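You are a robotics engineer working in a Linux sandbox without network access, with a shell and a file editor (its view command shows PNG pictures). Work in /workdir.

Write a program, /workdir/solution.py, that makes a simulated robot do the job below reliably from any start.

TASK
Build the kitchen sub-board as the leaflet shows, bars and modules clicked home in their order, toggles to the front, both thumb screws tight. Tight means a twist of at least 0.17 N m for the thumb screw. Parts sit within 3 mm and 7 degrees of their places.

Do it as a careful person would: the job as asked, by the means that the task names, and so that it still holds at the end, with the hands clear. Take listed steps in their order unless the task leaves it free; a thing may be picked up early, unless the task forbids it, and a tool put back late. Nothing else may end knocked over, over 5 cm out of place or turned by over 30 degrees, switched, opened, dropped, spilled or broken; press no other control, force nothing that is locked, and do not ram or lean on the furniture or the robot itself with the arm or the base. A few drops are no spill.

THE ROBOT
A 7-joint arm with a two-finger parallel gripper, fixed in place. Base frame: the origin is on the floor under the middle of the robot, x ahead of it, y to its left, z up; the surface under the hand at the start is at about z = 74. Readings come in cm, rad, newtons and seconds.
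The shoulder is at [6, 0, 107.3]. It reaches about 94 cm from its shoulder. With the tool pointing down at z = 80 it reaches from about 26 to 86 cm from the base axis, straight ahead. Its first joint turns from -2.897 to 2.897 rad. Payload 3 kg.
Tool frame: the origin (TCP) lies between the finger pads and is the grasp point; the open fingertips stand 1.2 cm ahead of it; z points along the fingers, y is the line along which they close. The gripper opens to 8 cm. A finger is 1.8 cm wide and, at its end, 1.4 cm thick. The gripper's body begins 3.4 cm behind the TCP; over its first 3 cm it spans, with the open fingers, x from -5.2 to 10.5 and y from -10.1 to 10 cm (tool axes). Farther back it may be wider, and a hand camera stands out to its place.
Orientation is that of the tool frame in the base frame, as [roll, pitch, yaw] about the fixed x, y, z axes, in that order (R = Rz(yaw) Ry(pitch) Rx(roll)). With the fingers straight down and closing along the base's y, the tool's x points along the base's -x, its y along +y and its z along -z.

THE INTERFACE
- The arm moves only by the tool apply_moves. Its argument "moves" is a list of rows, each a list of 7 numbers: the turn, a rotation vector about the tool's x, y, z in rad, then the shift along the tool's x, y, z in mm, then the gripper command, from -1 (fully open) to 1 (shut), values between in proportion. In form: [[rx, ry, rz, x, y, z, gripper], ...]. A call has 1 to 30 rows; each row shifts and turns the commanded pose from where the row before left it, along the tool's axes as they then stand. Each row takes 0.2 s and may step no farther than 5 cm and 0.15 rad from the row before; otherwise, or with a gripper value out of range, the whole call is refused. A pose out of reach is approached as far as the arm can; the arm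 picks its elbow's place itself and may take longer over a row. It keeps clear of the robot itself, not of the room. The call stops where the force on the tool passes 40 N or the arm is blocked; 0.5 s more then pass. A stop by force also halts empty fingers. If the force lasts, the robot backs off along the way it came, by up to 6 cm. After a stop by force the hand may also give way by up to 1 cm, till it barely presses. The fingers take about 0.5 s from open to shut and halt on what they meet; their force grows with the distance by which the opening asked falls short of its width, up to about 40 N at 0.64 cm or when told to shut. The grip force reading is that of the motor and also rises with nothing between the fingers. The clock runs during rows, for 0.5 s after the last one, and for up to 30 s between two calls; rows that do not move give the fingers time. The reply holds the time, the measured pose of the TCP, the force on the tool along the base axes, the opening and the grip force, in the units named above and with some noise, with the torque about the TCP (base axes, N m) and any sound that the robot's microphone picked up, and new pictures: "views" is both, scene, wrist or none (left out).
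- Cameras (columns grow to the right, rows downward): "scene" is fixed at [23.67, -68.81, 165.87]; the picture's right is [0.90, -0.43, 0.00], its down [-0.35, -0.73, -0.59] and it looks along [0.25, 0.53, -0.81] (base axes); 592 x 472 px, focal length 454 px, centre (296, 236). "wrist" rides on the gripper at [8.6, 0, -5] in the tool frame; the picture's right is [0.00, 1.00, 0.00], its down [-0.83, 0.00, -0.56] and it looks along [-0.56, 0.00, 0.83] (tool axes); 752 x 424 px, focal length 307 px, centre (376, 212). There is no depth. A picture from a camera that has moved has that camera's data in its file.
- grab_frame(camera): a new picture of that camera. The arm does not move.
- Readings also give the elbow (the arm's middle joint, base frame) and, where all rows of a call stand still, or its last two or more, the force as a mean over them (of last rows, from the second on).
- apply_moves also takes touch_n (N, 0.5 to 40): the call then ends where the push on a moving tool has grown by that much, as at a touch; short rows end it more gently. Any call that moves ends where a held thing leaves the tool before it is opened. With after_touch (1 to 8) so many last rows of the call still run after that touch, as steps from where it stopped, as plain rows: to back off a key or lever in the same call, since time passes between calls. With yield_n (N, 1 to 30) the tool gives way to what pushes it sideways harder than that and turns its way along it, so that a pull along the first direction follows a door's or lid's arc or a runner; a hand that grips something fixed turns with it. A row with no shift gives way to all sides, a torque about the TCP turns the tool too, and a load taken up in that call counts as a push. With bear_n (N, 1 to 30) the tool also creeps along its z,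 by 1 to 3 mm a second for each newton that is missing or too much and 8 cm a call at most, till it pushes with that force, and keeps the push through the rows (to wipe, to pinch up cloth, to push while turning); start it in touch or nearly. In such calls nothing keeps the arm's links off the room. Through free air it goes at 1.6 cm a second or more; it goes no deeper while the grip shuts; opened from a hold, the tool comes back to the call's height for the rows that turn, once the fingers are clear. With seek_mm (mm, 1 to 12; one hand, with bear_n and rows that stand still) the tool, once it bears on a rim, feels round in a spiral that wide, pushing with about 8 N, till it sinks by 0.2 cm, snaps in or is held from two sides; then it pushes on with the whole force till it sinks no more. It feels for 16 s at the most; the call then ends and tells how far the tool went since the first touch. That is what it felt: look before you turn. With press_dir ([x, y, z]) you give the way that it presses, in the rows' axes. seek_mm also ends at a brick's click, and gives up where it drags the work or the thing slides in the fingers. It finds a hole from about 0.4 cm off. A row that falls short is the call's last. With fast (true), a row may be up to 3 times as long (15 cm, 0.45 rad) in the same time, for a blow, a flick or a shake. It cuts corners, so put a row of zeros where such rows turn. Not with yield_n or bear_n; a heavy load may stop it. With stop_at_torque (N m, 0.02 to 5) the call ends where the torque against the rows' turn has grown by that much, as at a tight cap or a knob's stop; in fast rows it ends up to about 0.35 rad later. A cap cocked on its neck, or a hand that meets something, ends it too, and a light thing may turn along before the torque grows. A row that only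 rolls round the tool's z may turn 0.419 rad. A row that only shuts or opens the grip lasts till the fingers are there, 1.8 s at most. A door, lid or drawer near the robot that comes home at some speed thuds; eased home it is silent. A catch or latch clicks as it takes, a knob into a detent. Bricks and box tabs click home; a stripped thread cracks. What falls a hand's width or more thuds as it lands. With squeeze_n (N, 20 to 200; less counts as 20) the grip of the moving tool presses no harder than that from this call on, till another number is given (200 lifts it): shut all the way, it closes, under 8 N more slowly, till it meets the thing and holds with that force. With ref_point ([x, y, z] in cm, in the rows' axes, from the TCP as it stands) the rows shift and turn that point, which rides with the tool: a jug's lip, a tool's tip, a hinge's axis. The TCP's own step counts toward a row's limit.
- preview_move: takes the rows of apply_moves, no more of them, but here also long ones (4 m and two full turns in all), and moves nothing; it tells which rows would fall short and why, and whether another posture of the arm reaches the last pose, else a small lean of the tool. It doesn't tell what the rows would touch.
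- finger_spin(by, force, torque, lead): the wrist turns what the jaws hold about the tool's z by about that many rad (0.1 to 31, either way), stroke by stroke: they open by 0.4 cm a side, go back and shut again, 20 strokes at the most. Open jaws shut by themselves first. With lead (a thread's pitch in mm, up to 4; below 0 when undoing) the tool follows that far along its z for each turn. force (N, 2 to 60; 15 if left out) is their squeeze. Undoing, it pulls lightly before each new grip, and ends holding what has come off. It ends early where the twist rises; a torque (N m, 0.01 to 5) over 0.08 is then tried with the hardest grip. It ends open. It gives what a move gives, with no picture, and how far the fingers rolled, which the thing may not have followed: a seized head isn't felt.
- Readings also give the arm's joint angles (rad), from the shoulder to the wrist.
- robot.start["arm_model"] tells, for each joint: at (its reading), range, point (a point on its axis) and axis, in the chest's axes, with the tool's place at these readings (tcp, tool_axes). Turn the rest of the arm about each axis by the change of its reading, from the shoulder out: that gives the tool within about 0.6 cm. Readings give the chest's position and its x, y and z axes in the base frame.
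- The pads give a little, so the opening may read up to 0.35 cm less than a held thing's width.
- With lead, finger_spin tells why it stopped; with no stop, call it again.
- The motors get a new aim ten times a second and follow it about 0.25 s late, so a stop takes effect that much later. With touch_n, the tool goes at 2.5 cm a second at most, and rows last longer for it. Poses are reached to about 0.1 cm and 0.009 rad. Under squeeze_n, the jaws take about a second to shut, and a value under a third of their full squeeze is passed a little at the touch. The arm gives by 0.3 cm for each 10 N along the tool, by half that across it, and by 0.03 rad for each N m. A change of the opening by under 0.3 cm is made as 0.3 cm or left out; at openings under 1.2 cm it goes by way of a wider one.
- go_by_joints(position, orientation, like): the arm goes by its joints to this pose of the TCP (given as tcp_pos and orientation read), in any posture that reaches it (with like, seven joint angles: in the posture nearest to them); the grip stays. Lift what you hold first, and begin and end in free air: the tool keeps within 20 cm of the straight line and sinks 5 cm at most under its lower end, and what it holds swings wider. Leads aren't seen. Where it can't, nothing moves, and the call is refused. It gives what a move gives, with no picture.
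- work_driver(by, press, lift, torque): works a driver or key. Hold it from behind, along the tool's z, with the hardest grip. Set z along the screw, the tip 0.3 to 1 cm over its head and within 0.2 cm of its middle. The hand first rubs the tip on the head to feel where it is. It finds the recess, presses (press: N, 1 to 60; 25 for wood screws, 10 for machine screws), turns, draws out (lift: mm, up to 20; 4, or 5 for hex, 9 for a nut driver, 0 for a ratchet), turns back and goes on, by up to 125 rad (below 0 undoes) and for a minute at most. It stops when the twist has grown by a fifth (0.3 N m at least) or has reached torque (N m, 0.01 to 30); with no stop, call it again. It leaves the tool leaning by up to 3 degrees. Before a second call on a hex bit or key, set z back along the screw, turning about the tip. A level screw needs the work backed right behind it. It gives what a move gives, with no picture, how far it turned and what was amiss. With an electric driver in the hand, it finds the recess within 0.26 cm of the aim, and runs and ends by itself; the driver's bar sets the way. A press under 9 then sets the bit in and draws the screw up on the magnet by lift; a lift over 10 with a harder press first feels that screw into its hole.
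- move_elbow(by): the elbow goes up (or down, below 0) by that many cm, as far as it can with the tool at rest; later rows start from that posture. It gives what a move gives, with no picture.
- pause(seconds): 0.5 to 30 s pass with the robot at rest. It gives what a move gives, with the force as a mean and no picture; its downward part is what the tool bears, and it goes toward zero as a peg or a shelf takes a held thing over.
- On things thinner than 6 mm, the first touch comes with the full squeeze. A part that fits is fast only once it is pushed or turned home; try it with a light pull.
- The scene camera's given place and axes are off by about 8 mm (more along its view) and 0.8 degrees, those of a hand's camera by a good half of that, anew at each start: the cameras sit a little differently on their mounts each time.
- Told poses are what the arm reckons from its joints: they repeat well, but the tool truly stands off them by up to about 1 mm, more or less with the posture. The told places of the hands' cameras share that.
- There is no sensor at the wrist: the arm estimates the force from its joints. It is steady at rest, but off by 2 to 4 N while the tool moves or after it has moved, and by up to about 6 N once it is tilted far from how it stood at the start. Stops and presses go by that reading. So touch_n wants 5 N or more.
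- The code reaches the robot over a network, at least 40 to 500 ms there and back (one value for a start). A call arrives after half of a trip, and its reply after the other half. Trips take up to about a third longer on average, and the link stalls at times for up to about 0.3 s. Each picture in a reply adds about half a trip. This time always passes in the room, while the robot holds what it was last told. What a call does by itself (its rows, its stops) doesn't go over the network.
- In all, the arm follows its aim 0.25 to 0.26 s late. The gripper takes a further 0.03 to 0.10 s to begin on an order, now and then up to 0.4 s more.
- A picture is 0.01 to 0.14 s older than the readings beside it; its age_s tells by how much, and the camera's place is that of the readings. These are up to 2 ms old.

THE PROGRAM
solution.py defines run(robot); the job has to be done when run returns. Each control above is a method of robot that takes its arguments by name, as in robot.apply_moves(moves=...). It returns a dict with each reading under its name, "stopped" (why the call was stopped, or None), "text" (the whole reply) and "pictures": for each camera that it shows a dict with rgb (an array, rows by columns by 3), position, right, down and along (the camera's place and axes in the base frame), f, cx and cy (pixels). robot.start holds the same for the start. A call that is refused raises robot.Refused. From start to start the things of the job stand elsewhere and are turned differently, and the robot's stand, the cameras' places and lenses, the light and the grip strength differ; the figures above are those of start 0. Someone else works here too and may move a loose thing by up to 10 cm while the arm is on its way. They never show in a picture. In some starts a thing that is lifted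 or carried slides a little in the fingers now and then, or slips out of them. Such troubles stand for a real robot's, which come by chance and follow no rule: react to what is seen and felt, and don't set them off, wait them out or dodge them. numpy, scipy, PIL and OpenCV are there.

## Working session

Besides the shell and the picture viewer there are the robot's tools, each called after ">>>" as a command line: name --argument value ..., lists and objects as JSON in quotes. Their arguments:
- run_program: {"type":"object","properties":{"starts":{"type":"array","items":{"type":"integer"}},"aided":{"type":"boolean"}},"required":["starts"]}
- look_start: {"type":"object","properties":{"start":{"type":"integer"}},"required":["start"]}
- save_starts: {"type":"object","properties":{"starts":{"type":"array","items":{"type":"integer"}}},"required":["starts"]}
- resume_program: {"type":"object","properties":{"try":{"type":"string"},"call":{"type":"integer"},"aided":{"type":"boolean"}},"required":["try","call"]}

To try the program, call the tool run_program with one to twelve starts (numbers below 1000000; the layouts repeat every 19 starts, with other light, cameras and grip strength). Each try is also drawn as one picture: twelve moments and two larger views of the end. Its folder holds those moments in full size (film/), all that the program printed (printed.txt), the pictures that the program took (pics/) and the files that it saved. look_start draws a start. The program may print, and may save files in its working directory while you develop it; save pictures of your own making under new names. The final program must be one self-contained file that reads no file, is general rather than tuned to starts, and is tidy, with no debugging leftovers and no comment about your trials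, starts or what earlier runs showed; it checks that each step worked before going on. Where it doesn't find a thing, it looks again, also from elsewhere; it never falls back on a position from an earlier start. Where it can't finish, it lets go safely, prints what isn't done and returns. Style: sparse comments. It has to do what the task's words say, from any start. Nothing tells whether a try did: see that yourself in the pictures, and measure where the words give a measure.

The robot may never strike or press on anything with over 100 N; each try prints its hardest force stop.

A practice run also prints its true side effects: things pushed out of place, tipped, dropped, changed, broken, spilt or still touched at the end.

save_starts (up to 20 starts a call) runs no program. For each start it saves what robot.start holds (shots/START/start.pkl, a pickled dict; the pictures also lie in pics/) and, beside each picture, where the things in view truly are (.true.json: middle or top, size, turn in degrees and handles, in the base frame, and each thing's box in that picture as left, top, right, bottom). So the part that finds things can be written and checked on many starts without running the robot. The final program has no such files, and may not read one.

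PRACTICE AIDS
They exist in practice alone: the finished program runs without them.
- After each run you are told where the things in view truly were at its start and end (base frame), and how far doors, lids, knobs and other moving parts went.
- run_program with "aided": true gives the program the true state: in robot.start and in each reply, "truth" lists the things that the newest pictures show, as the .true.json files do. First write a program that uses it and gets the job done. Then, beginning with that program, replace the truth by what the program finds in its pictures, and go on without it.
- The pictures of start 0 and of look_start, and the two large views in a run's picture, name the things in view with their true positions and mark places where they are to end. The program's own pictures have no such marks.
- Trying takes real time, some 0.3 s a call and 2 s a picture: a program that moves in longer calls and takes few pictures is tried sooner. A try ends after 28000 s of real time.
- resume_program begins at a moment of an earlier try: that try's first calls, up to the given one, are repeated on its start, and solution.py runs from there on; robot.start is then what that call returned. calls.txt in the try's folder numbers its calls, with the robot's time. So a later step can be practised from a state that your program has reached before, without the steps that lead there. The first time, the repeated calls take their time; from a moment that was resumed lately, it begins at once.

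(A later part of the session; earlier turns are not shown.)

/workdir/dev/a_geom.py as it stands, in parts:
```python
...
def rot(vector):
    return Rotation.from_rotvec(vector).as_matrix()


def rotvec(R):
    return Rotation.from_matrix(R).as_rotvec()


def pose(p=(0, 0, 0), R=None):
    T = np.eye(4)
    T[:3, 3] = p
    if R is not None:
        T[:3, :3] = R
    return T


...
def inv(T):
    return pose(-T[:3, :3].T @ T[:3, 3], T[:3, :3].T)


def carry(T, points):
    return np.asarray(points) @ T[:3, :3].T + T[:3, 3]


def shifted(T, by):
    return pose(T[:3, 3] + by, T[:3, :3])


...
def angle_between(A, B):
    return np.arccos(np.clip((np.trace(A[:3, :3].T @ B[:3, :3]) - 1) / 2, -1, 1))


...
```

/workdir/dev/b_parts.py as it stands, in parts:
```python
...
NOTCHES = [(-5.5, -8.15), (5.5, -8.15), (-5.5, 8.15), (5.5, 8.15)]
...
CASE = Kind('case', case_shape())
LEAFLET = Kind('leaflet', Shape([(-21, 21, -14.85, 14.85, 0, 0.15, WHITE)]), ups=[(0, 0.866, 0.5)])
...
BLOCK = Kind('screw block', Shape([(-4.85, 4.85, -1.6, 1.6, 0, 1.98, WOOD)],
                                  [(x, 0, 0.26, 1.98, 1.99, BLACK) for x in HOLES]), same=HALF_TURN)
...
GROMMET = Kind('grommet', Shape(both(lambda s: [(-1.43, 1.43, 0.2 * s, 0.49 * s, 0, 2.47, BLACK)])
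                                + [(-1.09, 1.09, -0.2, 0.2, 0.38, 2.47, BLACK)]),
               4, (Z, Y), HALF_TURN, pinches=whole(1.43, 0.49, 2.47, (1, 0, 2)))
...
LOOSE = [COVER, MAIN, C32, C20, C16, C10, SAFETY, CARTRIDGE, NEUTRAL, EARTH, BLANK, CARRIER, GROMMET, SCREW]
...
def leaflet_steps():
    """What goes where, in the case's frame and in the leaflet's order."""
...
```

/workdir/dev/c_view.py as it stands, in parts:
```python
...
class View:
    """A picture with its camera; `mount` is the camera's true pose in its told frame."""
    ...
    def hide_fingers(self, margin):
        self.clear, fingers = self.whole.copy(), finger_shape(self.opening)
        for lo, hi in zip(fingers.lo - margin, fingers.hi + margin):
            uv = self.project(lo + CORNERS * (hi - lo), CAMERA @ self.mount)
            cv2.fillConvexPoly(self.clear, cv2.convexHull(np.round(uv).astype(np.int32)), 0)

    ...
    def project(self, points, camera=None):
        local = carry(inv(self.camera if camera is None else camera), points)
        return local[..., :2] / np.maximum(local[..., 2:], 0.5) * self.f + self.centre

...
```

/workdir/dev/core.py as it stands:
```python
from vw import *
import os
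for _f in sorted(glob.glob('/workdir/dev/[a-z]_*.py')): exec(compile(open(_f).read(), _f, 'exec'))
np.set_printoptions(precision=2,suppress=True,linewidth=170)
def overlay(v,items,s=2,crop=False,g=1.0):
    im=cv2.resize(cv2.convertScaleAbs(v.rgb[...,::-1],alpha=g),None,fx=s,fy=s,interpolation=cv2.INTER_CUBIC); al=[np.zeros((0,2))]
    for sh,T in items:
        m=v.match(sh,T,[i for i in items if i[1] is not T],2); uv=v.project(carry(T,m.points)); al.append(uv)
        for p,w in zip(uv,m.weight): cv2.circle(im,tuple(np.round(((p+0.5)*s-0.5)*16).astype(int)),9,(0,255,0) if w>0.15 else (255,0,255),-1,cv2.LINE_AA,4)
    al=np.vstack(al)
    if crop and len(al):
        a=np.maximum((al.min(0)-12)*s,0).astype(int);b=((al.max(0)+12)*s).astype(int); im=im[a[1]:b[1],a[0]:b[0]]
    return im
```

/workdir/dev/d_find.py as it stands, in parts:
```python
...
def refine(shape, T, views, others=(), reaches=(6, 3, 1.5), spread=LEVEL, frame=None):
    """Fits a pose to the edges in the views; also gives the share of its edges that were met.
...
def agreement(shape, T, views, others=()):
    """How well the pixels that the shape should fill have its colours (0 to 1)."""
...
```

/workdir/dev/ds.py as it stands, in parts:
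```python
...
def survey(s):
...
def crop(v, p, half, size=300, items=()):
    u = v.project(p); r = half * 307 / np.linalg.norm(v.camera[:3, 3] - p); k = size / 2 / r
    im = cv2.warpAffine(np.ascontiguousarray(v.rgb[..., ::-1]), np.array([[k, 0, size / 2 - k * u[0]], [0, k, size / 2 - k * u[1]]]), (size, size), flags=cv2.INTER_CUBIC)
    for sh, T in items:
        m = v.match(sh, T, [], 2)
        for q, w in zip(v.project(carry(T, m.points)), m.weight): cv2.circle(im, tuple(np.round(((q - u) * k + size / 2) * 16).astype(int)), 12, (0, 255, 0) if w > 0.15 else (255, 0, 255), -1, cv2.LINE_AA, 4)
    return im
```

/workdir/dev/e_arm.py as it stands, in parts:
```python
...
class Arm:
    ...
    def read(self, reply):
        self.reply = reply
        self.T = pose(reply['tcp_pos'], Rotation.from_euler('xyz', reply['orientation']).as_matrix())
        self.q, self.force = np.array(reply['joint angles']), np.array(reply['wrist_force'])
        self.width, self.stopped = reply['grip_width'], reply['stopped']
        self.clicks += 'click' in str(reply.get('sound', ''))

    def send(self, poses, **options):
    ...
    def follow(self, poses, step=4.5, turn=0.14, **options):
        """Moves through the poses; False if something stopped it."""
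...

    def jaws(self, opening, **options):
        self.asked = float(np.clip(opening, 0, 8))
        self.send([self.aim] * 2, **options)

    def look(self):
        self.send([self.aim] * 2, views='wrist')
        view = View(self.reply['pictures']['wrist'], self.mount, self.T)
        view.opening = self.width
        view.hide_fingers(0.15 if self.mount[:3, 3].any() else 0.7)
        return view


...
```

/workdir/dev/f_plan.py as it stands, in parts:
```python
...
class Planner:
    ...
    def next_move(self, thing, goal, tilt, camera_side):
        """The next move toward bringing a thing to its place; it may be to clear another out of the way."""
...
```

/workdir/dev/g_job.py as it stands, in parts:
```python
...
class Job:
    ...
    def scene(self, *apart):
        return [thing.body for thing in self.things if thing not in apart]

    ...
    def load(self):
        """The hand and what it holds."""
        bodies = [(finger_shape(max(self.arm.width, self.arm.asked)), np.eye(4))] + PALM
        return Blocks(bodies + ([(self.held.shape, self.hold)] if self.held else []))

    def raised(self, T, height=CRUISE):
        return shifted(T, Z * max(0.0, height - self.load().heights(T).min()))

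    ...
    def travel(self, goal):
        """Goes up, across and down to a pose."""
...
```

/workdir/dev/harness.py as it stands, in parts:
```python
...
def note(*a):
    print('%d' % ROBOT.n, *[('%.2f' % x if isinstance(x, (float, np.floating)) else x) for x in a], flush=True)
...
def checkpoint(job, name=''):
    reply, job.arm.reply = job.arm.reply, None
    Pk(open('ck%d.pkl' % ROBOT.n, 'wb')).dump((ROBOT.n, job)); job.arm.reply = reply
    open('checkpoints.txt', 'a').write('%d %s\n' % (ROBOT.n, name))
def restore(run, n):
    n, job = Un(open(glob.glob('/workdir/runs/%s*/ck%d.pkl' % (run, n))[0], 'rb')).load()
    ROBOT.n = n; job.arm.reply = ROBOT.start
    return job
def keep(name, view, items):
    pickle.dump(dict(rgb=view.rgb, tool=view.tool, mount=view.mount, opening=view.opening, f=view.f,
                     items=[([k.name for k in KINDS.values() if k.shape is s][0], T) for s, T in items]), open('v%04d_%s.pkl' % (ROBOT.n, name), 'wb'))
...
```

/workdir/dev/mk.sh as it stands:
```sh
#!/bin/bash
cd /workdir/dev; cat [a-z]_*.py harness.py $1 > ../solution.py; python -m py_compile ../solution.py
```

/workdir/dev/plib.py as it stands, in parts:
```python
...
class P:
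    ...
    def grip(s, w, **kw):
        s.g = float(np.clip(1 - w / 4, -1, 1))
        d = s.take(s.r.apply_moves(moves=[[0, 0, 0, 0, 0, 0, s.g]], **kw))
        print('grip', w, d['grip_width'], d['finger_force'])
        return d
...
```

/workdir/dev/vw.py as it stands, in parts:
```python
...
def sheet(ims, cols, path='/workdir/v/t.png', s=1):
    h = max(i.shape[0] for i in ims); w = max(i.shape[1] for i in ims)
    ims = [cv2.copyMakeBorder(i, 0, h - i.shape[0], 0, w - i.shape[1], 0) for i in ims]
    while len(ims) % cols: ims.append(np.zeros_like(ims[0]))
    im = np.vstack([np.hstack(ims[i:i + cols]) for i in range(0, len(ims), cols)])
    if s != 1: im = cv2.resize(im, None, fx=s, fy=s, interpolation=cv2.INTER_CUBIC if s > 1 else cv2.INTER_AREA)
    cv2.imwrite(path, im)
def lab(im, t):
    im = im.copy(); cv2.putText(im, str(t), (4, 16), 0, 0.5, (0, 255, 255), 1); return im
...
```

```bash
cd /workdir/dev; cat > h_work.py <<'E'

    # ------------------------------------------------------------ taking

    def relook(self, thing, views):
        """Fits a thing anew where it is thought to be; gives the merit of the fit."""
        others = self.scene(thing)
        T, support = refine(thing.shape, thing.T, views, others, (6, 3, 2, 1.5))
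        merit = support * agreement(thing.shape, T, views, others)
        note('relook', thing.kind.name, merit, (T - thing.T)[:3, 3], np.degrees(angle_between(T, thing.T)))  # dev
        if merit > 0.25:
            thing.T = T
        return merit

    def in_hand(self):
        """Measures how the thing sits between the fingers."""
        arm, thing = self.arm, self.held
        view = arm.look()
        T, support = refine(thing.shape, arm.T @ self.hold, [view], self.scene(thing), (8, 4, 2, 1.5),
                            (0.2, 0.03, 0.1, 0.004, 0.08, 0.004), arm.T)
        change = inv(arm.T) @ T @ inv(self.hold)  # dev
        note('in hand', support, 10 * change[:3, 3], np.degrees(rotvec(change[:3, :3])))  # dev
        keep('hand', view, [(thing.shape, T), self.case.body])  # dev
        self.hold = inv(arm.T) @ T
        return view, support

    def take(self, move):
        arm, thing = self.arm, move.thing
        local = inv(thing.T) @ move.source @ move.grip
        self.travel(self.raised(thing.T @ local))
        self.relook(thing, [arm.look()])
        arm.asked = move.opening
        top = carry(thing.T, thing.shape.corners)[:, 2].max()
        grasp = thing.T @ local
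        arm.follow([shifted(grasp, Z * (top + 2.2 - grasp[2, 3]))])
        self.relook(thing, [arm.look()])
        grasp = thing.T @ local
        arm.glide(grasp, touch_n=8)
        note('at grasp', 10 * (arm.T - grasp)[:3, 3], arm.stopped)  # dev
        arm.jaws(0)
        note('width', arm.width, arm.reply['finger_force'], arm.force, 10 * (arm.T - grasp)[:3, 3])  # dev
        self.held, self.hold = thing, inv(move.grip)
        arm.follow([shifted(arm.aim, Z * 2)], step=1)
E
python - <<'E'
s=open('/workdir/dev/e_arm.py').read()
s=s.replace('''    def jaws(self''','''    def error(self, T):
        """Shift and turn from the measured pose to `T`."""
        return (T - self.T)[:3, 3], rotvec(T[:3, :3] @ self.T[:3, :3].T)

    def glide(self, T, **options):
        """Goes to a pose, allowing for how the arm now lags its aim."""
        shift, turn = self.error(self.aim)
        return self.follow([pose(T[:3, 3] + shift, rot(turn) @ T[:3, :3])], **options)

    def jaws(self''')
open('/workdir/dev/e_arm.py','w').write(s)
E
cat > x2.py <<'E'
def err(arm, T, what=''):
    s, t = arm.error(T); b = arm.error(arm.aim)
    note(what, 'err', 10 * s, np.degrees(t), 'lag', 10 * b[0], np.degrees(b[1]), 'F', arm.force, arm.stopped or '')
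def main(robot):
    job = restore('009', 41); arm = job.arm; case = job.case.T
    kind, place = leaflet_steps()[0]
    thing = min((x for x in job.things if x.kind is kind), key=lambda x: np.linalg.norm(x.middle - carry(case, place[:3, 3])))
    move = job.planner.next_move(thing, case @ place, 0.1, None)
    note(move.grip[:3, 3], move.width)
    job.take(move); job.in_hand()
    job.travel(shifted(case @ place @ move.grip, Z * 4))
    view, _ = job.in_hand()
    C, s = refine(CASE.shape, case, [view], [(thing.shape, arm.T @ job.hold)], (4, 2, 1.5), (0.1, 0.1, 0.05, 1e-3, 1e-3, 0.003))
    note('case', s, 10 * (C - case)[:3, 3]); job.case.T = C
    checkpoint(job)
    goal = C @ place @ inv(job.hold)
    for h in (4, 4, 4, 3.6, 3.3, 3.0, 2.8, 2.6):
        T = shifted(goal, Z * h); arm.glide(T); err(arm, T, h)
    for h in (2.3, 2.0, 1.5, 1.0, 0.5, 0.2, 0, -0.1):
        T = shifted(goal, Z * h); arm.glide(T, touch_n=8); err(arm, T, h)
        if arm.stopped: break
    print(arm.reply['text'])
    job.in_hand()
    arm.jaws(move.width + 0.6); arm.follow([shifted(arm.aim, Z * 6)]); keep('after', arm.look(), [(thing.shape, C @ place), job.case.body])
E
cat > sv.py <<'E'
from core import *
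KINDS = {k.name: k for k in LOOSE + [BLOCK, CASE, LEAFLET]}
def loadv(f):
    d = pickle.load(open(f, 'rb'))
    v = View(dict(rgb=d['rgb'], right=X, down=Y, along=Z, position=0 * X, f=d['f'], cx=376, cy=212), d['mount'], d['tool']); v.opening = d['opening']; v.hide_fingers(0.15)
    return v, [(KINDS[n].shape, T) for n, T in d['items']]
if __name__ == '__main__':
    # usage: run pattern[,pattern] [half-size px] [scale] [raw]
    fs = sorted(f for p in sys.argv[2].split(',') for f in glob.glob('/workdir/runs/%s*/v*%s*.pkl' % (sys.argv[1], p))); ims = []
    h = int(sys.argv[3]) if len(sys.argv) > 3 else 110; s = float(sys.argv[4]) if len(sys.argv) > 4 else 2
    for f in fs[:12]:
        v, items = loadv(f); im = overlay(v, [] if len(sys.argv) > 5 else items, s)
        u = np.clip(v.project(carry(items[0][1], items[0][0].middle)), (h, min(h, 212)), (752 - h, 424 - min(h, 212)))
        ims.append(lab(im[int((u[1] - min(h, 212)) * s):int((u[1] + min(h, 212)) * s), int((u[0] - h) * s):int((u[0] + h) * s)], os.path.basename(f)[1:-4] if len(fs) < 2 else f.split('/')[-2][4:] + ' ' + os.path.basename(f)[1:-4]))
    sheet(ims, min(len(ims), max(1, int(1400 / (2 * h * s)))))
E
./mk.sh x2.py
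```

```text
(no output)
```

>>> resume_program --try "009_start1" --call 41

```text
start 1: the program ran to its end; ended at 127 s after 26 calls; force stops 0; side effects: none; picture: runs/010_start1/film.png
truly, at the start (base frame, cm): cable grommet middle [34.0, 24.4, 75.2], turned -37.0 degrees; cable grommet middle [47.7, 6.6, 75.2], turned 110.0 degrees; cable grommet middle [29.5, 27.2, 75.2], turned -1.0 degrees; cable grommet middle [61.0, -0.3, 75.2], turned -163.0 degrees; board cover middle [76.4, 17.0, 75.9], turned 50.0 degrees; ten amp breaker middle [38.0, 63.7, 77.7], turned -76.0 degrees; twenty amp breaker middle [26.3, 62.3, 77.7], turned -53.0 degrees; sixteen amp breaker middle [35.0, 68.9, 77.7], turned -52.0 degrees; thirty-two amp breaker middle [28.6, 75.9, 77.7], turned -64.0 degrees; blank module middle [18.1, 75.7, 77.3], turned -68.0 degrees; sixteen amp breaker middle [12.3, 80.0, 77.7], turned -37.0 degrees; twenty amp breaker middle [17.2, 47.0, 77.7], turned -40.0 degrees; main switch module middle [16.9, 54.1, 77.7], turned -44.0 degrees; safety switch module middle [13.8, 61.7, 75.8], turned -41.0 degrees; surge arrester carrier middle [-3.4, 64.3, 74.9], turned 124.0 degrees; surge cartridge middle [27.8, 34.3, 74.9], turned 45.0 degrees
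truly, at the end (base frame, cm): cable grommet middle [34.0, 24.4, 75.2], turned -37.0 degrees; cable grommet middle [47.7, 6.6, 75.2], turned 110.0 degrees; cable grommet middle [31.8, 39.5, 78.4], turned 135.0 degrees; cable grommet middle [61.0, -0.3, 75.2], turned -163.0 degrees; board cover middle [76.4, 17.0, 75.9], turned 50.0 degrees; ten amp breaker middle [38.0, 63.7, 77.7], turned -76.0 degrees; twenty amp breaker middle [26.3, 62.3, 77.7], turned -53.0 degrees; sixteen amp breaker middle [35.0, 68.9, 77.7], turned -52.0 degrees; thirty-two amp breaker middle [28.6, 75.9, 77.7], turned -64.0 degrees; blank module middle [18.1, 75.7, 77.3], turned -68.0 degrees; sixteen amp breaker middle [12.3, 80.0, 77.7], turned -37.0 degrees; twenty amp breaker middle [17.2, 47.0, 77.7], turned -40.0 degrees; main switch module middle [16.9, 54.1, 77.7], turned -44.0 degrees; safety switch module middle [13.8, 61.7, 75.8], turned -41.0 degrees; surge arrester carrier middle [-3.4, 64.3, 74.9], turned 124.0 degrees; surge cartridge middle [27.8, 34.3, 74.9], turned 45.0 degrees
41 [0.   0.   1.54] 0.98
43 relook grommet 0.76 [ 0.03 -0.01 -0.  ] 0.72
45 relook grommet 0.63 [-0.05  0.02  0.  ] 0.24
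46 at grasp [-0.7  -0.36 -0.61] None
47 width 0.96 43.60 [-0.1 -1.1  2. ] [-0.7  -0.36 -0.71]
49 in hand 0.63 [-1.79 -0.12 -0.38] [ 0.03  0.65 -0.01]
53 in hand 0.64 [-0.01  0.02 -0.03] [ 0.01 -0.29 -0.02]
53 case 0.74 [-0.    0.22 -0.19]
54 4 err [ 0.01 -0.44  0.14] [ 0.38  0.13 -0.25] lag [-0.58 -0.08 -0.63] [ 0.12 -0.02 -0.05] F [-0.7 -0.8  1.9] 
55 4 err [ 0.41  0.36 -0.06] [-0.19  0.3   0.33] lag [-0.17  0.29 -0.69] [-0.07  0.28  0.27] F [ 0.5 -0.1 -0.1] 
56 4 err [ 0.01 -0.64  0.14] [ 0.18 -0.39 -0.2 ] lag [-0.16 -0.35 -0.55] [ 0.11 -0.11  0.08] F [-0.2 -0.3  0.1] 
57 3.60 err [-0.49  0.76  0.04] [-0.11  0.22 -0.13] lag [-0.65  0.41 -0.51] [-0.    0.11 -0.05] F [-0.9 -0.9  1.5] 
58 3.30 err [ 0.11 -0.64 -0.26] [-0.19 -0.1   0.27] lag [-0.54 -0.23 -0.77] [-0.2   0.01  0.21] F [-0.9 -0.6  0.5] 
59 3.00 err [-0.09  0.26  0.24] [ 0.38  0.13 -0.14] lag [-0.63  0.03 -0.53] [0.18 0.14 0.08] F [ 0.4 -0.4  1.6] 
60 2.80 err [0.11 0.06 0.34] [-0.27 -0.19 -0.25] lag [-0.52  0.09 -0.19] [-0.09 -0.05 -0.17] F [ 0.3 -0.8  0.9] 
61 2.60 err [ 0.21 -0.04 -0.96] [-0.11  0.22  0.38] lag [-0.31  0.05 -1.15] [-0.2   0.18  0.21] F [ 0.  -1.1  0.7] 
62 2.30 err [ 0.41 -0.34  0.84] [ 0.38  0.13 -0.25] lag [ 0.1  -0.29 -0.32] [ 0.18  0.31 -0.04] F [-0.3 -1.3  1.7] 
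63 2.00 err [-0.69  0.56 -0.26] [-0.19 -0.27 -0.19] lag [0. 0. 0.] [0. 0. 0.] F [-0.3 -2.3  2.8] stopped in row 1: the force on the tool changed by as much as was asked; the commanded pose now lies on the row's line, as far along as the tool got
time_s: 122.2
tcp_pos: [31.93, 39.34, 79.27]
orientation: [3.14, 0.012, -0.783]
wrist_force: [-0.3, -2.3, 2.8]
moment: [0.03, 0.09, 0.11]
grip_width: 0.93
finger_force: 44.1
joint angles: [1.457, 0.396, -0.398, 2.454, 0.483, 0.354, -1.726]
elbow: [11.3, 18.7, 133.5]
joints allow a turn about the tool's z of: [4.189, -2.967]
chest position: [0.0, -0.0, 107.3]
chest axes: [[1.0, 0.0, 0.0], [0.0, 1.0, 0.0], [0.0, 0.0, 1.0]]
stopped in row 1: the force on the tool changed by as much as was asked; the commanded pose now lies on the row's line, as far along as the tool got
64 in hand 0.63 [-0.   -0.01  0.02] [-0.    0.08 -0.01]
67 real 15s
```

```bash
cd /workdir/dev; python sv.py 010 hand,after 100 3.4
```

```text
Traceback (most recent call last):
  File "/workdir/dev/sv.py", line 1, in <module>
    from core import *
  File "/workdir/dev/core.py", line 3, in <module>
    for _f in sorted(glob.glob('/workdir/dev/[a-z]_*.py')): exec(compile(open(_f).read(), _f, 'exec'))
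                                                                 ~~~~~~~^^^^^^^^^^^^^^^^^^^^^^^^^^^^^
  File "/workdir/dev/h_work.py", line 4
    def relook(self, thing, views):
IndentationError: unexpected indent
```

View /workdir/v/t.png

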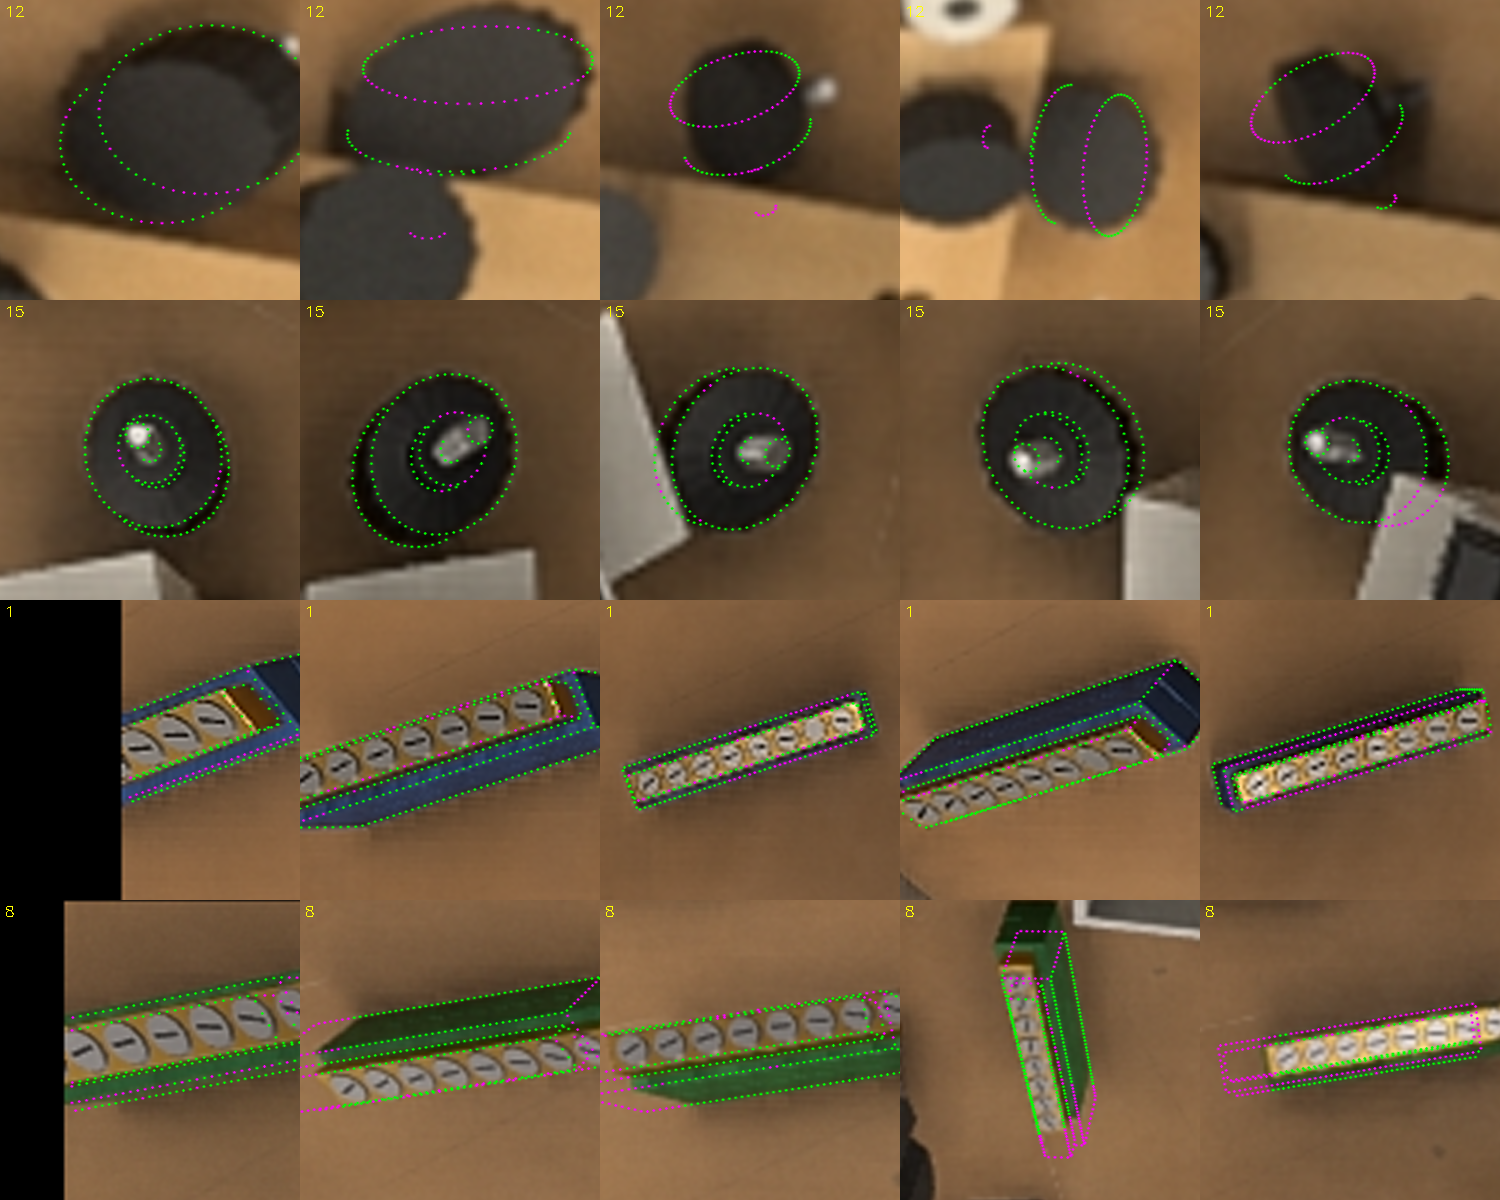

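```bash
cd /workdir/dev; python - <<'E'
s=open('core.py').read()
s=s.replace("for _f in sorted(glob.glob('/workdir/dev/[a-z]_*.py')): exec(compile(open(_f).read(), _f, 'exec'))","_src=''.join(open(_f).read() for _f in sorted(glob.glob('/workdir/dev/[a-z]_*.py'))); open('/tmp/all%d.py' % (os.getpid() % 4),'w').write(_src); exec(compile(_src, '/tmp/all%d.py' % (os.getpid() % 4), 'exec'))\ndef note(*a): print(*a)\ndef keep(*a): pass")
open('core.py','w').write(s)
E
python sv.py 010 hand,after 100 3.4
```

```text
(no output)
```

View /workdir/v/t.png

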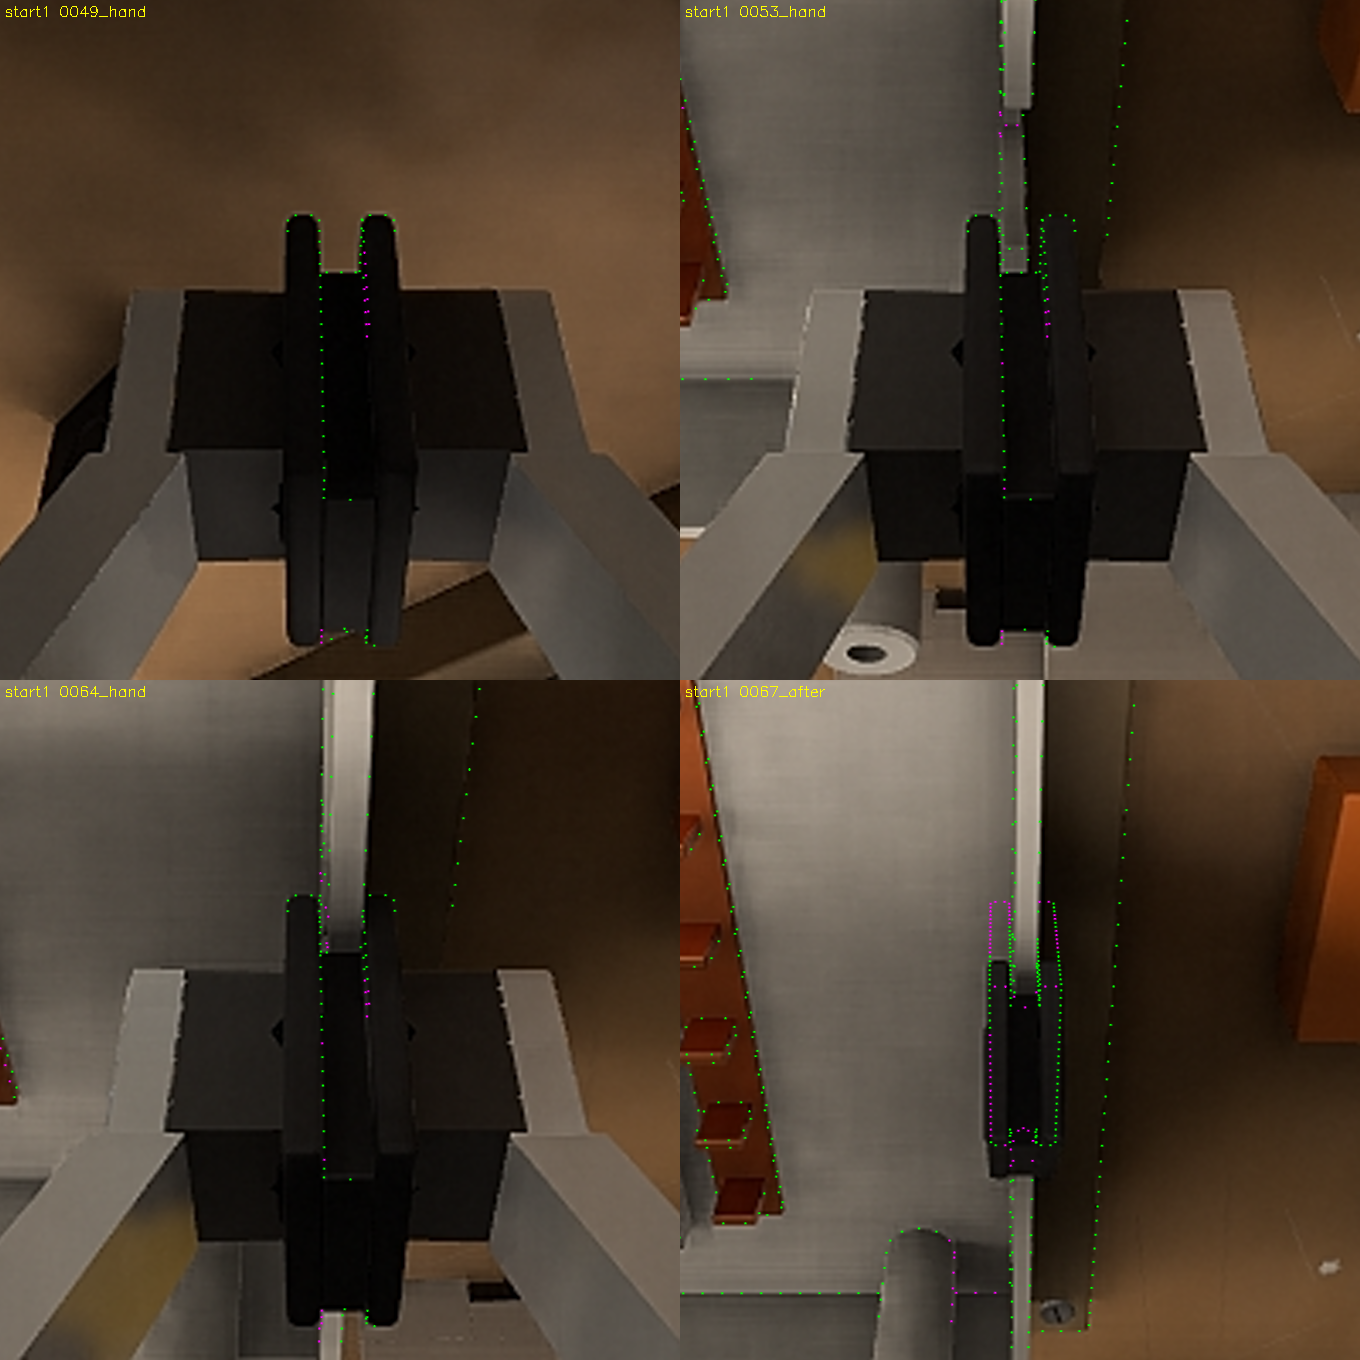

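```bash
cd /workdir/dev; cat > /tmp/q.py <<'E'
import sys; sys.path.insert(0,'/workdir/dev')
from ds import *
ims=[]
for s in (1,2):
    d=survey(s); C=d['case']
    for k,n in ((-1,0),(-1,1),(-1,2),(-5,3)):
        p=carry(C,(*NOTCHES[n],3.1)); ims.append(crop(d['views'][k],p,2.2,340,[(CASE.shape,C)]))
sheet(ims,4)
E
python /tmp/q.py
```

```text
(no output)
```

View /workdir/v/t.png

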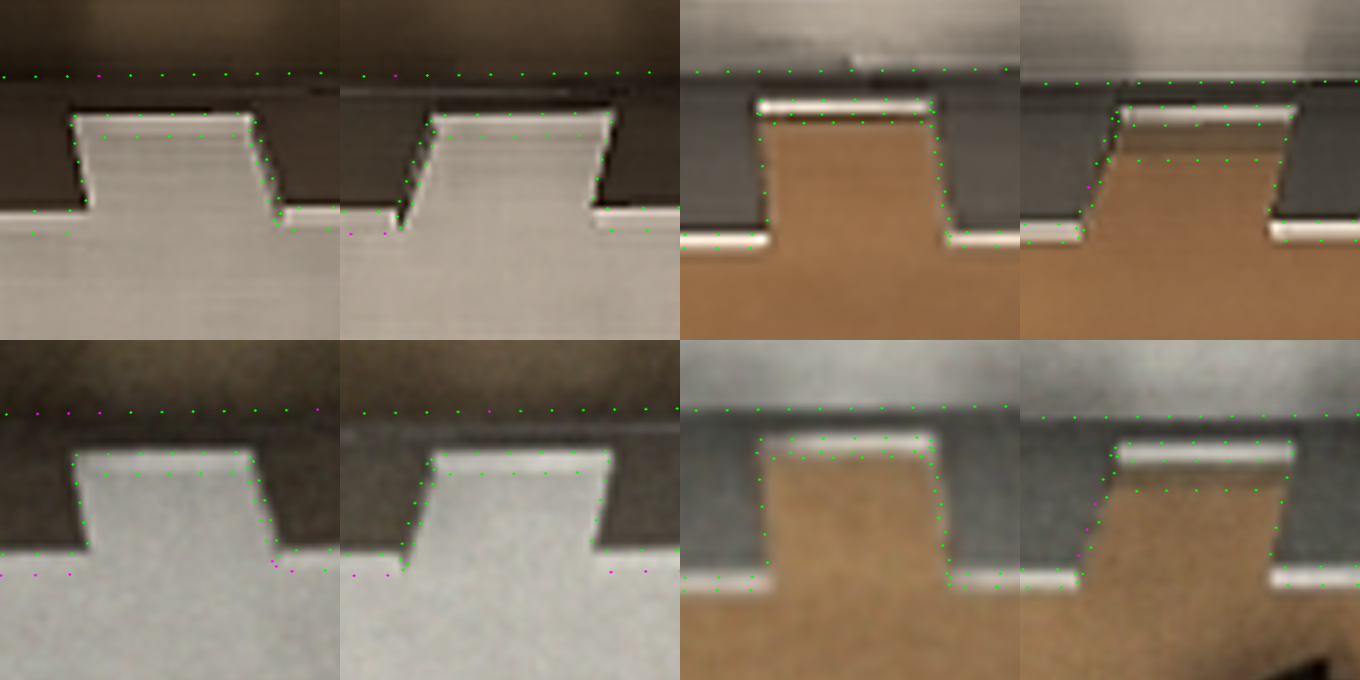

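```bash
cd /workdir/dev; cat > /tmp/q.py <<'E'
import sys; sys.path.insert(0,'/workdir/dev')
from sv import *
v,it=loadv(glob.glob('/workdir/runs/010*/v0053*')[0]); C=it[1][1]
print(inv(C)@v.camera); print((inv(C)@it[0][1])[:3])
for p in [(-6.635,-8.15,4.18),(-4.365,-8.15,4.18),(-6.635,-8.15,2.08),(-4.365,-8.15,2.08)]: print(p, v.project(carry(C,p)))
im=overlay(v,it,2,g=1.3); sheet([im],1)
E
python /tmp/q.py
```

```text
[[-0.01 -0.82 -0.57  3.33]
 [-1.    0.01  0.01 -7.81]
 [-0.    0.57 -0.82 12.42]
 [ 0.    0.    0.    1.  ]]
[[ 1.    0.   -0.   -5.61]
 [-0.    1.   -0.   -8.12]
 [ 0.    0.    1.    5.82]]
(-6.635, -8.15, 4.18) [387.08 296.5 ]
(-4.365, -8.15, 4.18) [387.82 255.21]
(-6.635, -8.15, 2.08) [385.87 260.14]
(-4.365, -8.15, 2.08) [386.39 220.7 ]
```

View /workdir/v/t.png

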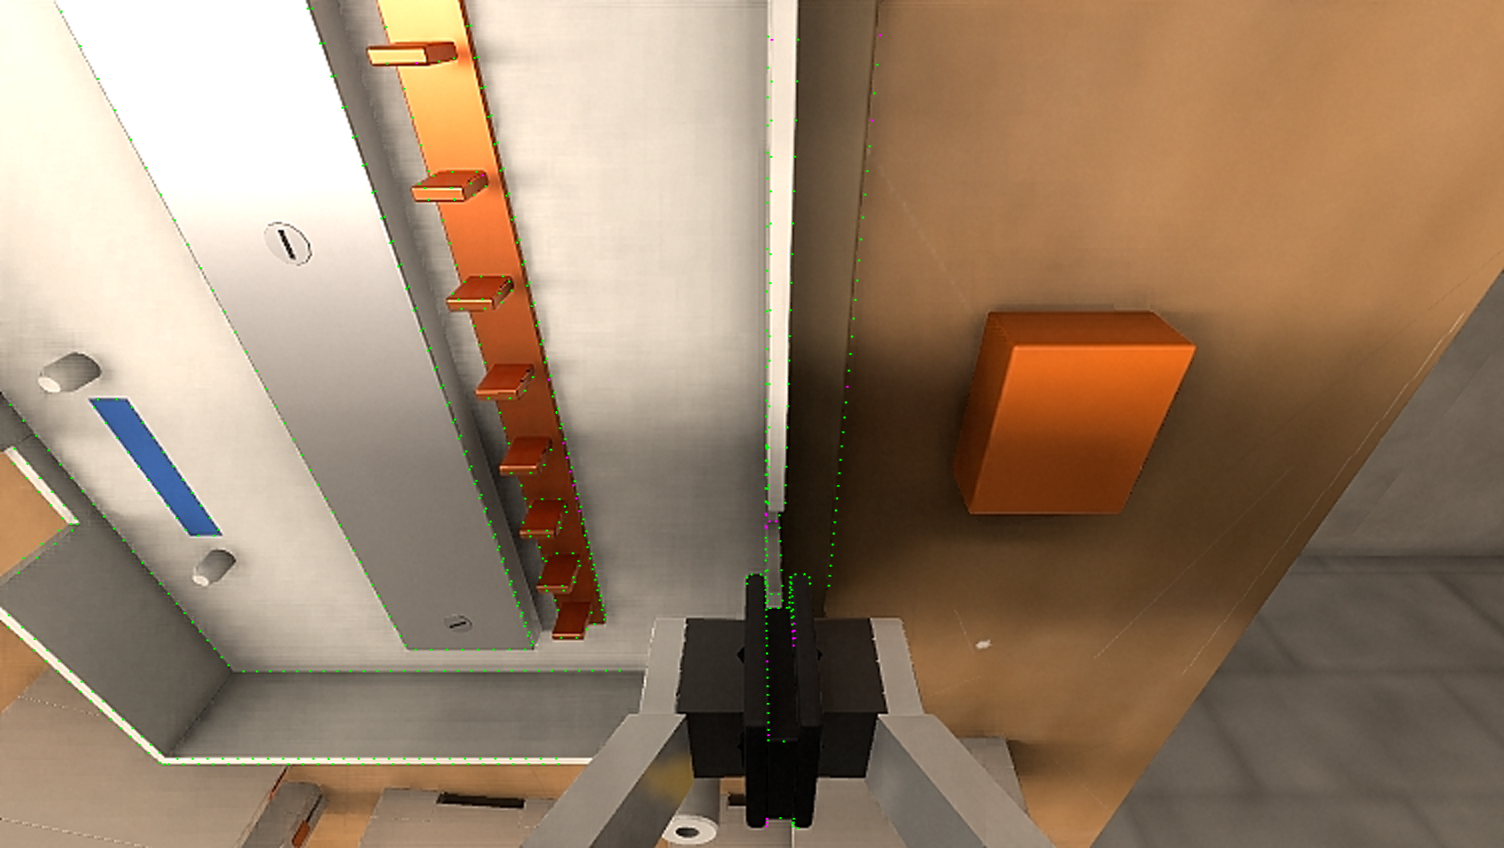

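```bash
cd /workdir/dev; cat > x2.py <<'E'
def err(arm, T, what=''):
    s, t = arm.error(T)
    note(what, 'err', 10 * s, np.degrees(t), 'F', arm.force, (arm.stopped or '')[:30], arm.reply.get('sound', ''))
def main(robot):
    job = restore('010', 53); arm = job.arm; C = job.case.T
    kind, place = leaflet_steps()[0]
    goal = C @ place @ inv(job.hold)
    T = shifted(goal, Z * 2.8)
    for k in range(2):
        arm.follow([shifted(T, Z * 2)]); arm.follow([T], step=0.5 if k else 2); err(arm, T, 'down')
        for j in range(3): arm.send([arm.aim] * 2); err(arm, T, 'wait')
    for k in range(5):
        arm.follow([shifted(arm.aim, 0.5 * arm.error(T)[0])]); err(arm, T, 'half')
    bias = (arm.aim - T)[:3, 3]; note('bias', 10 * bias)
    for dx in (-0.2, -0.1, 0.2, 0.1, 0):
        G = shifted(goal, C[:3, 0] * dx)
        arm.follow([shifted(G, Z * 2.8 + bias)]); arm.follow([shifted(G, Z * 0.7 + bias)], step=0.15, touch_n=10)
        note(dx, 'at', 10 * (inv(C @ place) @ arm.T @ job.hold)[:3, 3], arm.force, (arm.stopped or '')[:20], arm.reply.get('sound', ''))
        arm.follow([shifted(arm.aim, Z * 1.5)])
    arm.follow([shifted(goal, Z * 2.8 + bias)]); arm.follow([shifted(goal, -Z * 0.5 + bias)], step=0.15, touch_n=20)
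    note('at', 10 * (inv(C @ place) @ arm.T @ job.hold)[:3, 3]); print(arm.reply['text'])
    arm.send([arm.aim] * 10, bear_n=20); note('at', 10 * (inv(C @ place) @ arm.T @ job.hold)[:3, 3]); print(arm.reply['text'])
    job.in_hand()
    arm.jaws(1.6); arm.follow([shifted(arm.aim, Z * 6)]); keep('after', arm.look(), [(GROMMET.shape, C @ place), job.case.body])
E
./mk.sh x2.py
```

```text
(no output)
```

>>> resume_program --try "010_start1" --call 53

```text
start 1: the program ran to its end; ended at 157 s after 37 calls; force stops 0; side effects: none; picture: runs/011_start1/film.png
truly, at the start (base frame, cm): cable grommet middle [34.0, 24.4, 75.2], turned -37.0 degrees; cable grommet middle [47.7, 6.6, 75.2], turned 110.0 degrees; cable grommet middle [29.5, 27.2, 75.2], turned -1.0 degrees; cable grommet middle [61.0, -0.3, 75.2], turned -163.0 degrees; board cover middle [76.4, 17.0, 75.9], turned 50.0 degrees; ten amp breaker middle [38.0, 63.7, 77.7], turned -76.0 degrees; twenty amp breaker middle [26.3, 62.3, 77.7], turned -53.0 degrees; sixteen amp breaker middle [35.0, 68.9, 77.7], turned -52.0 degrees; thirty-two amp breaker middle [28.6, 75.9, 77.7], turned -64.0 degrees; blank module middle [18.1, 75.7, 77.3], turned -68.0 degrees; sixteen amp breaker middle [12.3, 80.0, 77.7], turned -37.0 degrees; twenty amp breaker middle [17.2, 47.0, 77.7], turned -40.0 degrees; main switch module middle [16.9, 54.1, 77.7], turned -44.0 degrees; safety switch module middle [13.8, 61.7, 75.8], turned -41.0 degrees; surge arrester carrier middle [-3.4, 64.3, 74.9], turned 124.0 degrees; surge cartridge middle [27.8, 34.3, 74.9], turned 45.0 degrees
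truly, at the end (base frame, cm): cable grommet middle [34.0, 24.4, 75.2], turned -37.0 degrees; cable grommet middle [47.7, 6.6, 75.2], turned 110.0 degrees; cable grommet middle [31.7, 39.5, 78.5], turned 135.0 degrees; cable grommet middle [61.0, -0.3, 75.2], turned -163.0 degrees; board cover middle [76.4, 17.0, 75.9], turned 50.0 degrees; ten amp breaker middle [38.0, 63.7, 77.7], turned -76.0 degrees; twenty amp breaker middle [26.3, 62.3, 77.7], turned -53.0 degrees; sixteen amp breaker middle [35.0, 68.9, 77.7], turned -52.0 degrees; thirty-two amp breaker middle [28.6, 75.9, 77.7], turned -64.0 degrees; blank module middle [18.1, 75.7, 77.3], turned -68.0 degrees; sixteen amp breaker middle [12.3, 80.0, 77.7], turned -37.0 degrees; twenty amp breaker middle [17.2, 47.0, 77.7], turned -40.0 degrees; main switch module middle [16.9, 54.1, 77.7], turned -44.0 degrees; safety switch module middle [13.8, 61.7, 75.8], turned -41.0 degrees; surge arrester carrier middle [-3.4, 64.3, 74.9], turned 124.0 degrees; surge cartridge middle [27.8, 34.3, 74.9], turned 45.0 degrees
55 down err [-0.49 -0.04 -1.26] [-0.11  0.22  0.21] F [-0.2 -0.4  0. ]  
56 wait err [-0.39 -0.14 -0.76] [-0.03  0.14  0.15] F [ 0.  -0.5 -0.2]  
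57 wait err [-0.39 -0.04 -0.36] [-0.03  0.14  0.15] F [0.1 0.  0. ]  
58 wait err [-0.39 -0.04 -0.36] [-0.03  0.14  0.15] F [ 0.2 -0.1  0.1]  
60 down err [ 0.01 -0.24 -0.46] [-0.03  0.14  0.15] F [ 0.8 -0.7  0.4]  
61 wait err [-0.09 -0.14 -0.66] [-0.03  0.14  0.15] F [ 0.6 -0.5  0.5]  
62 wait err [-0.09 -0.14 -0.56] [-0.03  0.14  0.15] F [ 0.8 -0.6  0.4]  
63 wait err [-0.09 -0.14 -0.66] [-0.03  0.14  0.15] F [ 0.7 -0.7  0.5]  
64 half err [-0.09 -0.14 -0.66] [-0.03  0.14  0.15] F [ 0.7 -0.6  0.4]  
65 half err [-0.09 -0.14 -0.56] [-0.03  0.14  0.15] F [ 0.7 -0.6  0.4]  
66 half err [ 0.21 -0.14  0.44] [-0.03  0.14  0.15] F [-0.1 -0.2  0.9]  
67 half err [ 0.01 -0.24 -0.06] [-0.03  0.14  0.15] F [0.8 0.  1.3]  
68 half err [ 0.01 -0.24 -0.06] [-0.03  0.14  0.15] F [0.9 0.2 1.2]  
68 bias [-0.02 -0.4  -0.75]
70 -0.20 at [-1.5   0.27 20.36] [ 0.3 -1.   1.2] stopped in row 9: th 
73 -0.10 at [-1.54 -0.43 20.27] [ 0.  -0.9  0.6] stopped in row 7: th 
76 0.20 at [ 2.77 -0.43 20.36] [ 0.2 -0.3  2.7] stopped in row 8: th 
79 0.10 at [ 0.93 -0.29 20.56] [ 0.  -1.6  1.6] stopped in row 7: th 
82 0 at [ 0.02 -0.02 20.47] [ 0.  -1.4  2.1] stopped in row 8: th 
85 at [ 0.24 -0.42 20.35]
time_s: 149.2
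tcp_pos: [31.84, 39.35, 79.28]
orientation: [-3.138, 0.002, -0.782]
wrist_force: [0.9, -1.2, 1.5]
moment: [-0.04, 0.08, 0.03]
grip_width: 0.93
finger_force: 44.5
joint angles: [1.408, 0.386, -0.351, 2.464, 0.407, 0.333, -1.663]
elbow: [11.9, 18.43, 133.69]
joints allow a turn about the tool's z of: [4.189, -2.967]
chest position: [0.0, -0.0, 107.3]
chest axes: [[1.0, 0.0, 0.0], [0.0, 1.0, 0.0], [0.0, 0.0, 1.0]]
stopped in row 11: the force on the tool changed by as much as was asked; the commanded pose now lies on the row's line, as far along as the tool got
86 at [ 0.27  0.29 20.15]
time_s: 151.8
tcp_pos: [31.89, 39.4, 79.26]
orientation: [-3.138, 0.0, -0.784]
wrist_force: [-2.3, -2.6, 19.0]
mean force: [-2.24, -2.76, 18.52]
moment: [-0.25, -0.06, 0.12]
grip_width: 0.93
finger_force: 43.5
joint angles: [1.405, 0.389, -0.349, 2.461, 0.403, 0.335, -1.66]
elbow: [11.88, 18.38, 133.59]
joints allow a turn about the tool's z of: [4.189, -2.967]
chest position: [-0.03, -0.03, 107.3]
chest axes: [[1.0, 0.0, 0.0003], [0.0, 1.0, 0.0003], [-0.0003, -0.0003, 1.0]]
87 in hand 0.60 [ 0.01 -0.01 -0.01] [-0.    0.19 -0.01]
90 real 19s
```

```bash
cd /workdir/dev; cat > x2.py <<'E'
def main(robot):
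    job = restore('010', 53); arm = job.arm; C = job.case.T
    kind, place = leaflet_steps()[0]
    goal = C @ place @ inv(job.hold)
    def at(w): note(w, 10 * (inv(C @ place) @ arm.T @ job.hold)[:3, 3], arm.force, arm.reply['moment'], 't', arm.reply['time_s'], '|', arm.reply['text'].split('\n')[-1][:200] if 'chest' not in arm.reply['text'].split('\n')[-1] else '', [k for k in arm.reply if k not in robot.start])
    arm.follow([shifted(goal, Z * 2.8)]); arm.follow([shifted(goal, Z * 0.7)], step=0.15, touch_n=10); at('touch')
    base = arm.T
    arm.send([shifted(base, C[:3, 0] * dx) for dx in [0, 0, 0, 0, -0.03, -0.06, -0.09, -0.12, -0.15, -0.18, -0.2, -0.2]], bear_n=6); at('wiggle')
    arm.follow([shifted(goal, Z * 2.8)]); arm.follow([shifted(goal, Z * 0.7)], step=0.15, touch_n=10); at('touch')
    arm.send([arm.aim] * 2, bear_n=20, seek_mm=3); at('seek')
    arm.send([arm.aim] * 10, bear_n=25); at('press')
    job.in_hand()
    arm.jaws(1.6); arm.follow([shifted(arm.aim, Z * 6)]); keep('after', arm.look(), [(GROMMET.shape, C @ place), job.case.body])
E
./mk.sh x2.py
```

```text
(no output)
```

>>> resume_program --try "010_start1" --call 53

```text
start 1: the program ran to its end; ended at 135 s after 11 calls; force stops 0; side effects: none; picture: runs/012_start1/film.png
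truly, at the start (base frame, cm): cable grommet middle [34.0, 24.4, 75.2], turned -37.0 degrees; cable grommet middle [47.7, 6.6, 75.2], turned 110.0 degrees; cable grommet middle [29.5, 27.2, 75.2], turned -1.0 degrees; cable grommet middle [61.0, -0.3, 75.2], turned -163.0 degrees; board cover middle [76.4, 17.0, 75.9], turned 50.0 degrees; ten amp breaker middle [38.0, 63.7, 77.7], turned -76.0 degrees; twenty amp breaker middle [26.3, 62.3, 77.7], turned -53.0 degrees; sixteen amp breaker middle [35.0, 68.9, 77.7], turned -52.0 degrees; thirty-two amp breaker middle [28.6, 75.9, 77.7], turned -64.0 degrees; blank module middle [18.1, 75.7, 77.3], turned -68.0 degrees; sixteen amp breaker middle [12.3, 80.0, 77.7], turned -37.0 degrees; twenty amp breaker middle [17.2, 47.0, 77.7], turned -40.0 degrees; main switch module middle [16.9, 54.1, 77.7], turned -44.0 degrees; safety switch module middle [13.8, 61.7, 75.8], turned -41.0 degrees; surge arrester carrier middle [-3.4, 64.3, 74.9], turned 124.0 degrees; surge cartridge middle [27.8, 34.3, 74.9], turned 45.0 degrees
truly, at the end (base frame, cm): cable grommet middle [34.0, 24.4, 75.2], turned -37.0 degrees; cable grommet middle [47.7, 6.6, 75.2], turned 110.0 degrees; cable grommet middle [31.7, 39.5, 76.9], turned 135.0 degrees; cable grommet middle [61.0, -0.3, 75.2], turned -163.0 degrees; board cover middle [76.4, 17.0, 75.9], turned 50.0 degrees; ten amp breaker middle [38.0, 63.7, 77.7], turned -76.0 degrees; twenty amp breaker middle [26.3, 62.3, 77.7], turned -53.0 degrees; sixteen amp breaker middle [35.0, 68.9, 77.7], turned -52.0 degrees; thirty-two amp breaker middle [28.6, 75.9, 77.7], turned -64.0 degrees; blank module middle [18.1, 75.7, 77.3], turned -68.0 degrees; sixteen amp breaker middle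 [12.3, 80.0, 77.7], turned -37.0 degrees; twenty amp breaker middle [17.2, 47.0, 77.7], turned -40.0 degrees; main switch module middle [16.9, 54.1, 77.7], turned -44.0 degrees; safety switch module middle [13.8, 61.7, 75.8], turned -41.0 degrees; surge arrester carrier middle [-3.4, 64.3, 74.9], turned 124.0 degrees; surge cartridge middle [27.8, 34.3, 74.9], turned 45.0 degrees
55 touch [ 0.05  0.27 20.36] [-0.8 -0.6  1.8] [-0.07, -0.05, 0.1] t 116.90 | stopped in row 8: the force on the tool changed by as much as was asked; the commanded pose now lies on the row's line, as far along as the tool got ['stopped in row 8']
56 wiggle [-0.47  0.13 20.35] [ 0.5 -3.5  5.5] [-0.05, -0.05, 0.12] t 119.90 |  []
58 touch [-1.58 -0.37 20.47] [ 1.1 -0.4  1.7] [0.06, 0.11, 0.09] t 122.50 | stopped in row 6: the force on the tool changed by as much as was asked; the commanded pose now lies on the row's line, as far along as the tool got ['stopped in row 6']
59 seek [-0.75 -0.61 -0.45] [-0.9 -0.5  1.3] [0.05, -0.08, 0.07] t 128.00 | stopped in row 2: it sank and bears again, or is held from two sides; the commanded pose is now the measured one ['the tool went since the first touch', 'stopped in row 2']
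60 press [-0.92  0.32 -0.74] [-5.4 -7.  25.8] [-0.04, -0.06, 0.02] t 130.60 |  []
61 in hand 0.68 [0.01 0.03 0.  ] [-0.01  0.02 -0.  ]
64 real 11s
```

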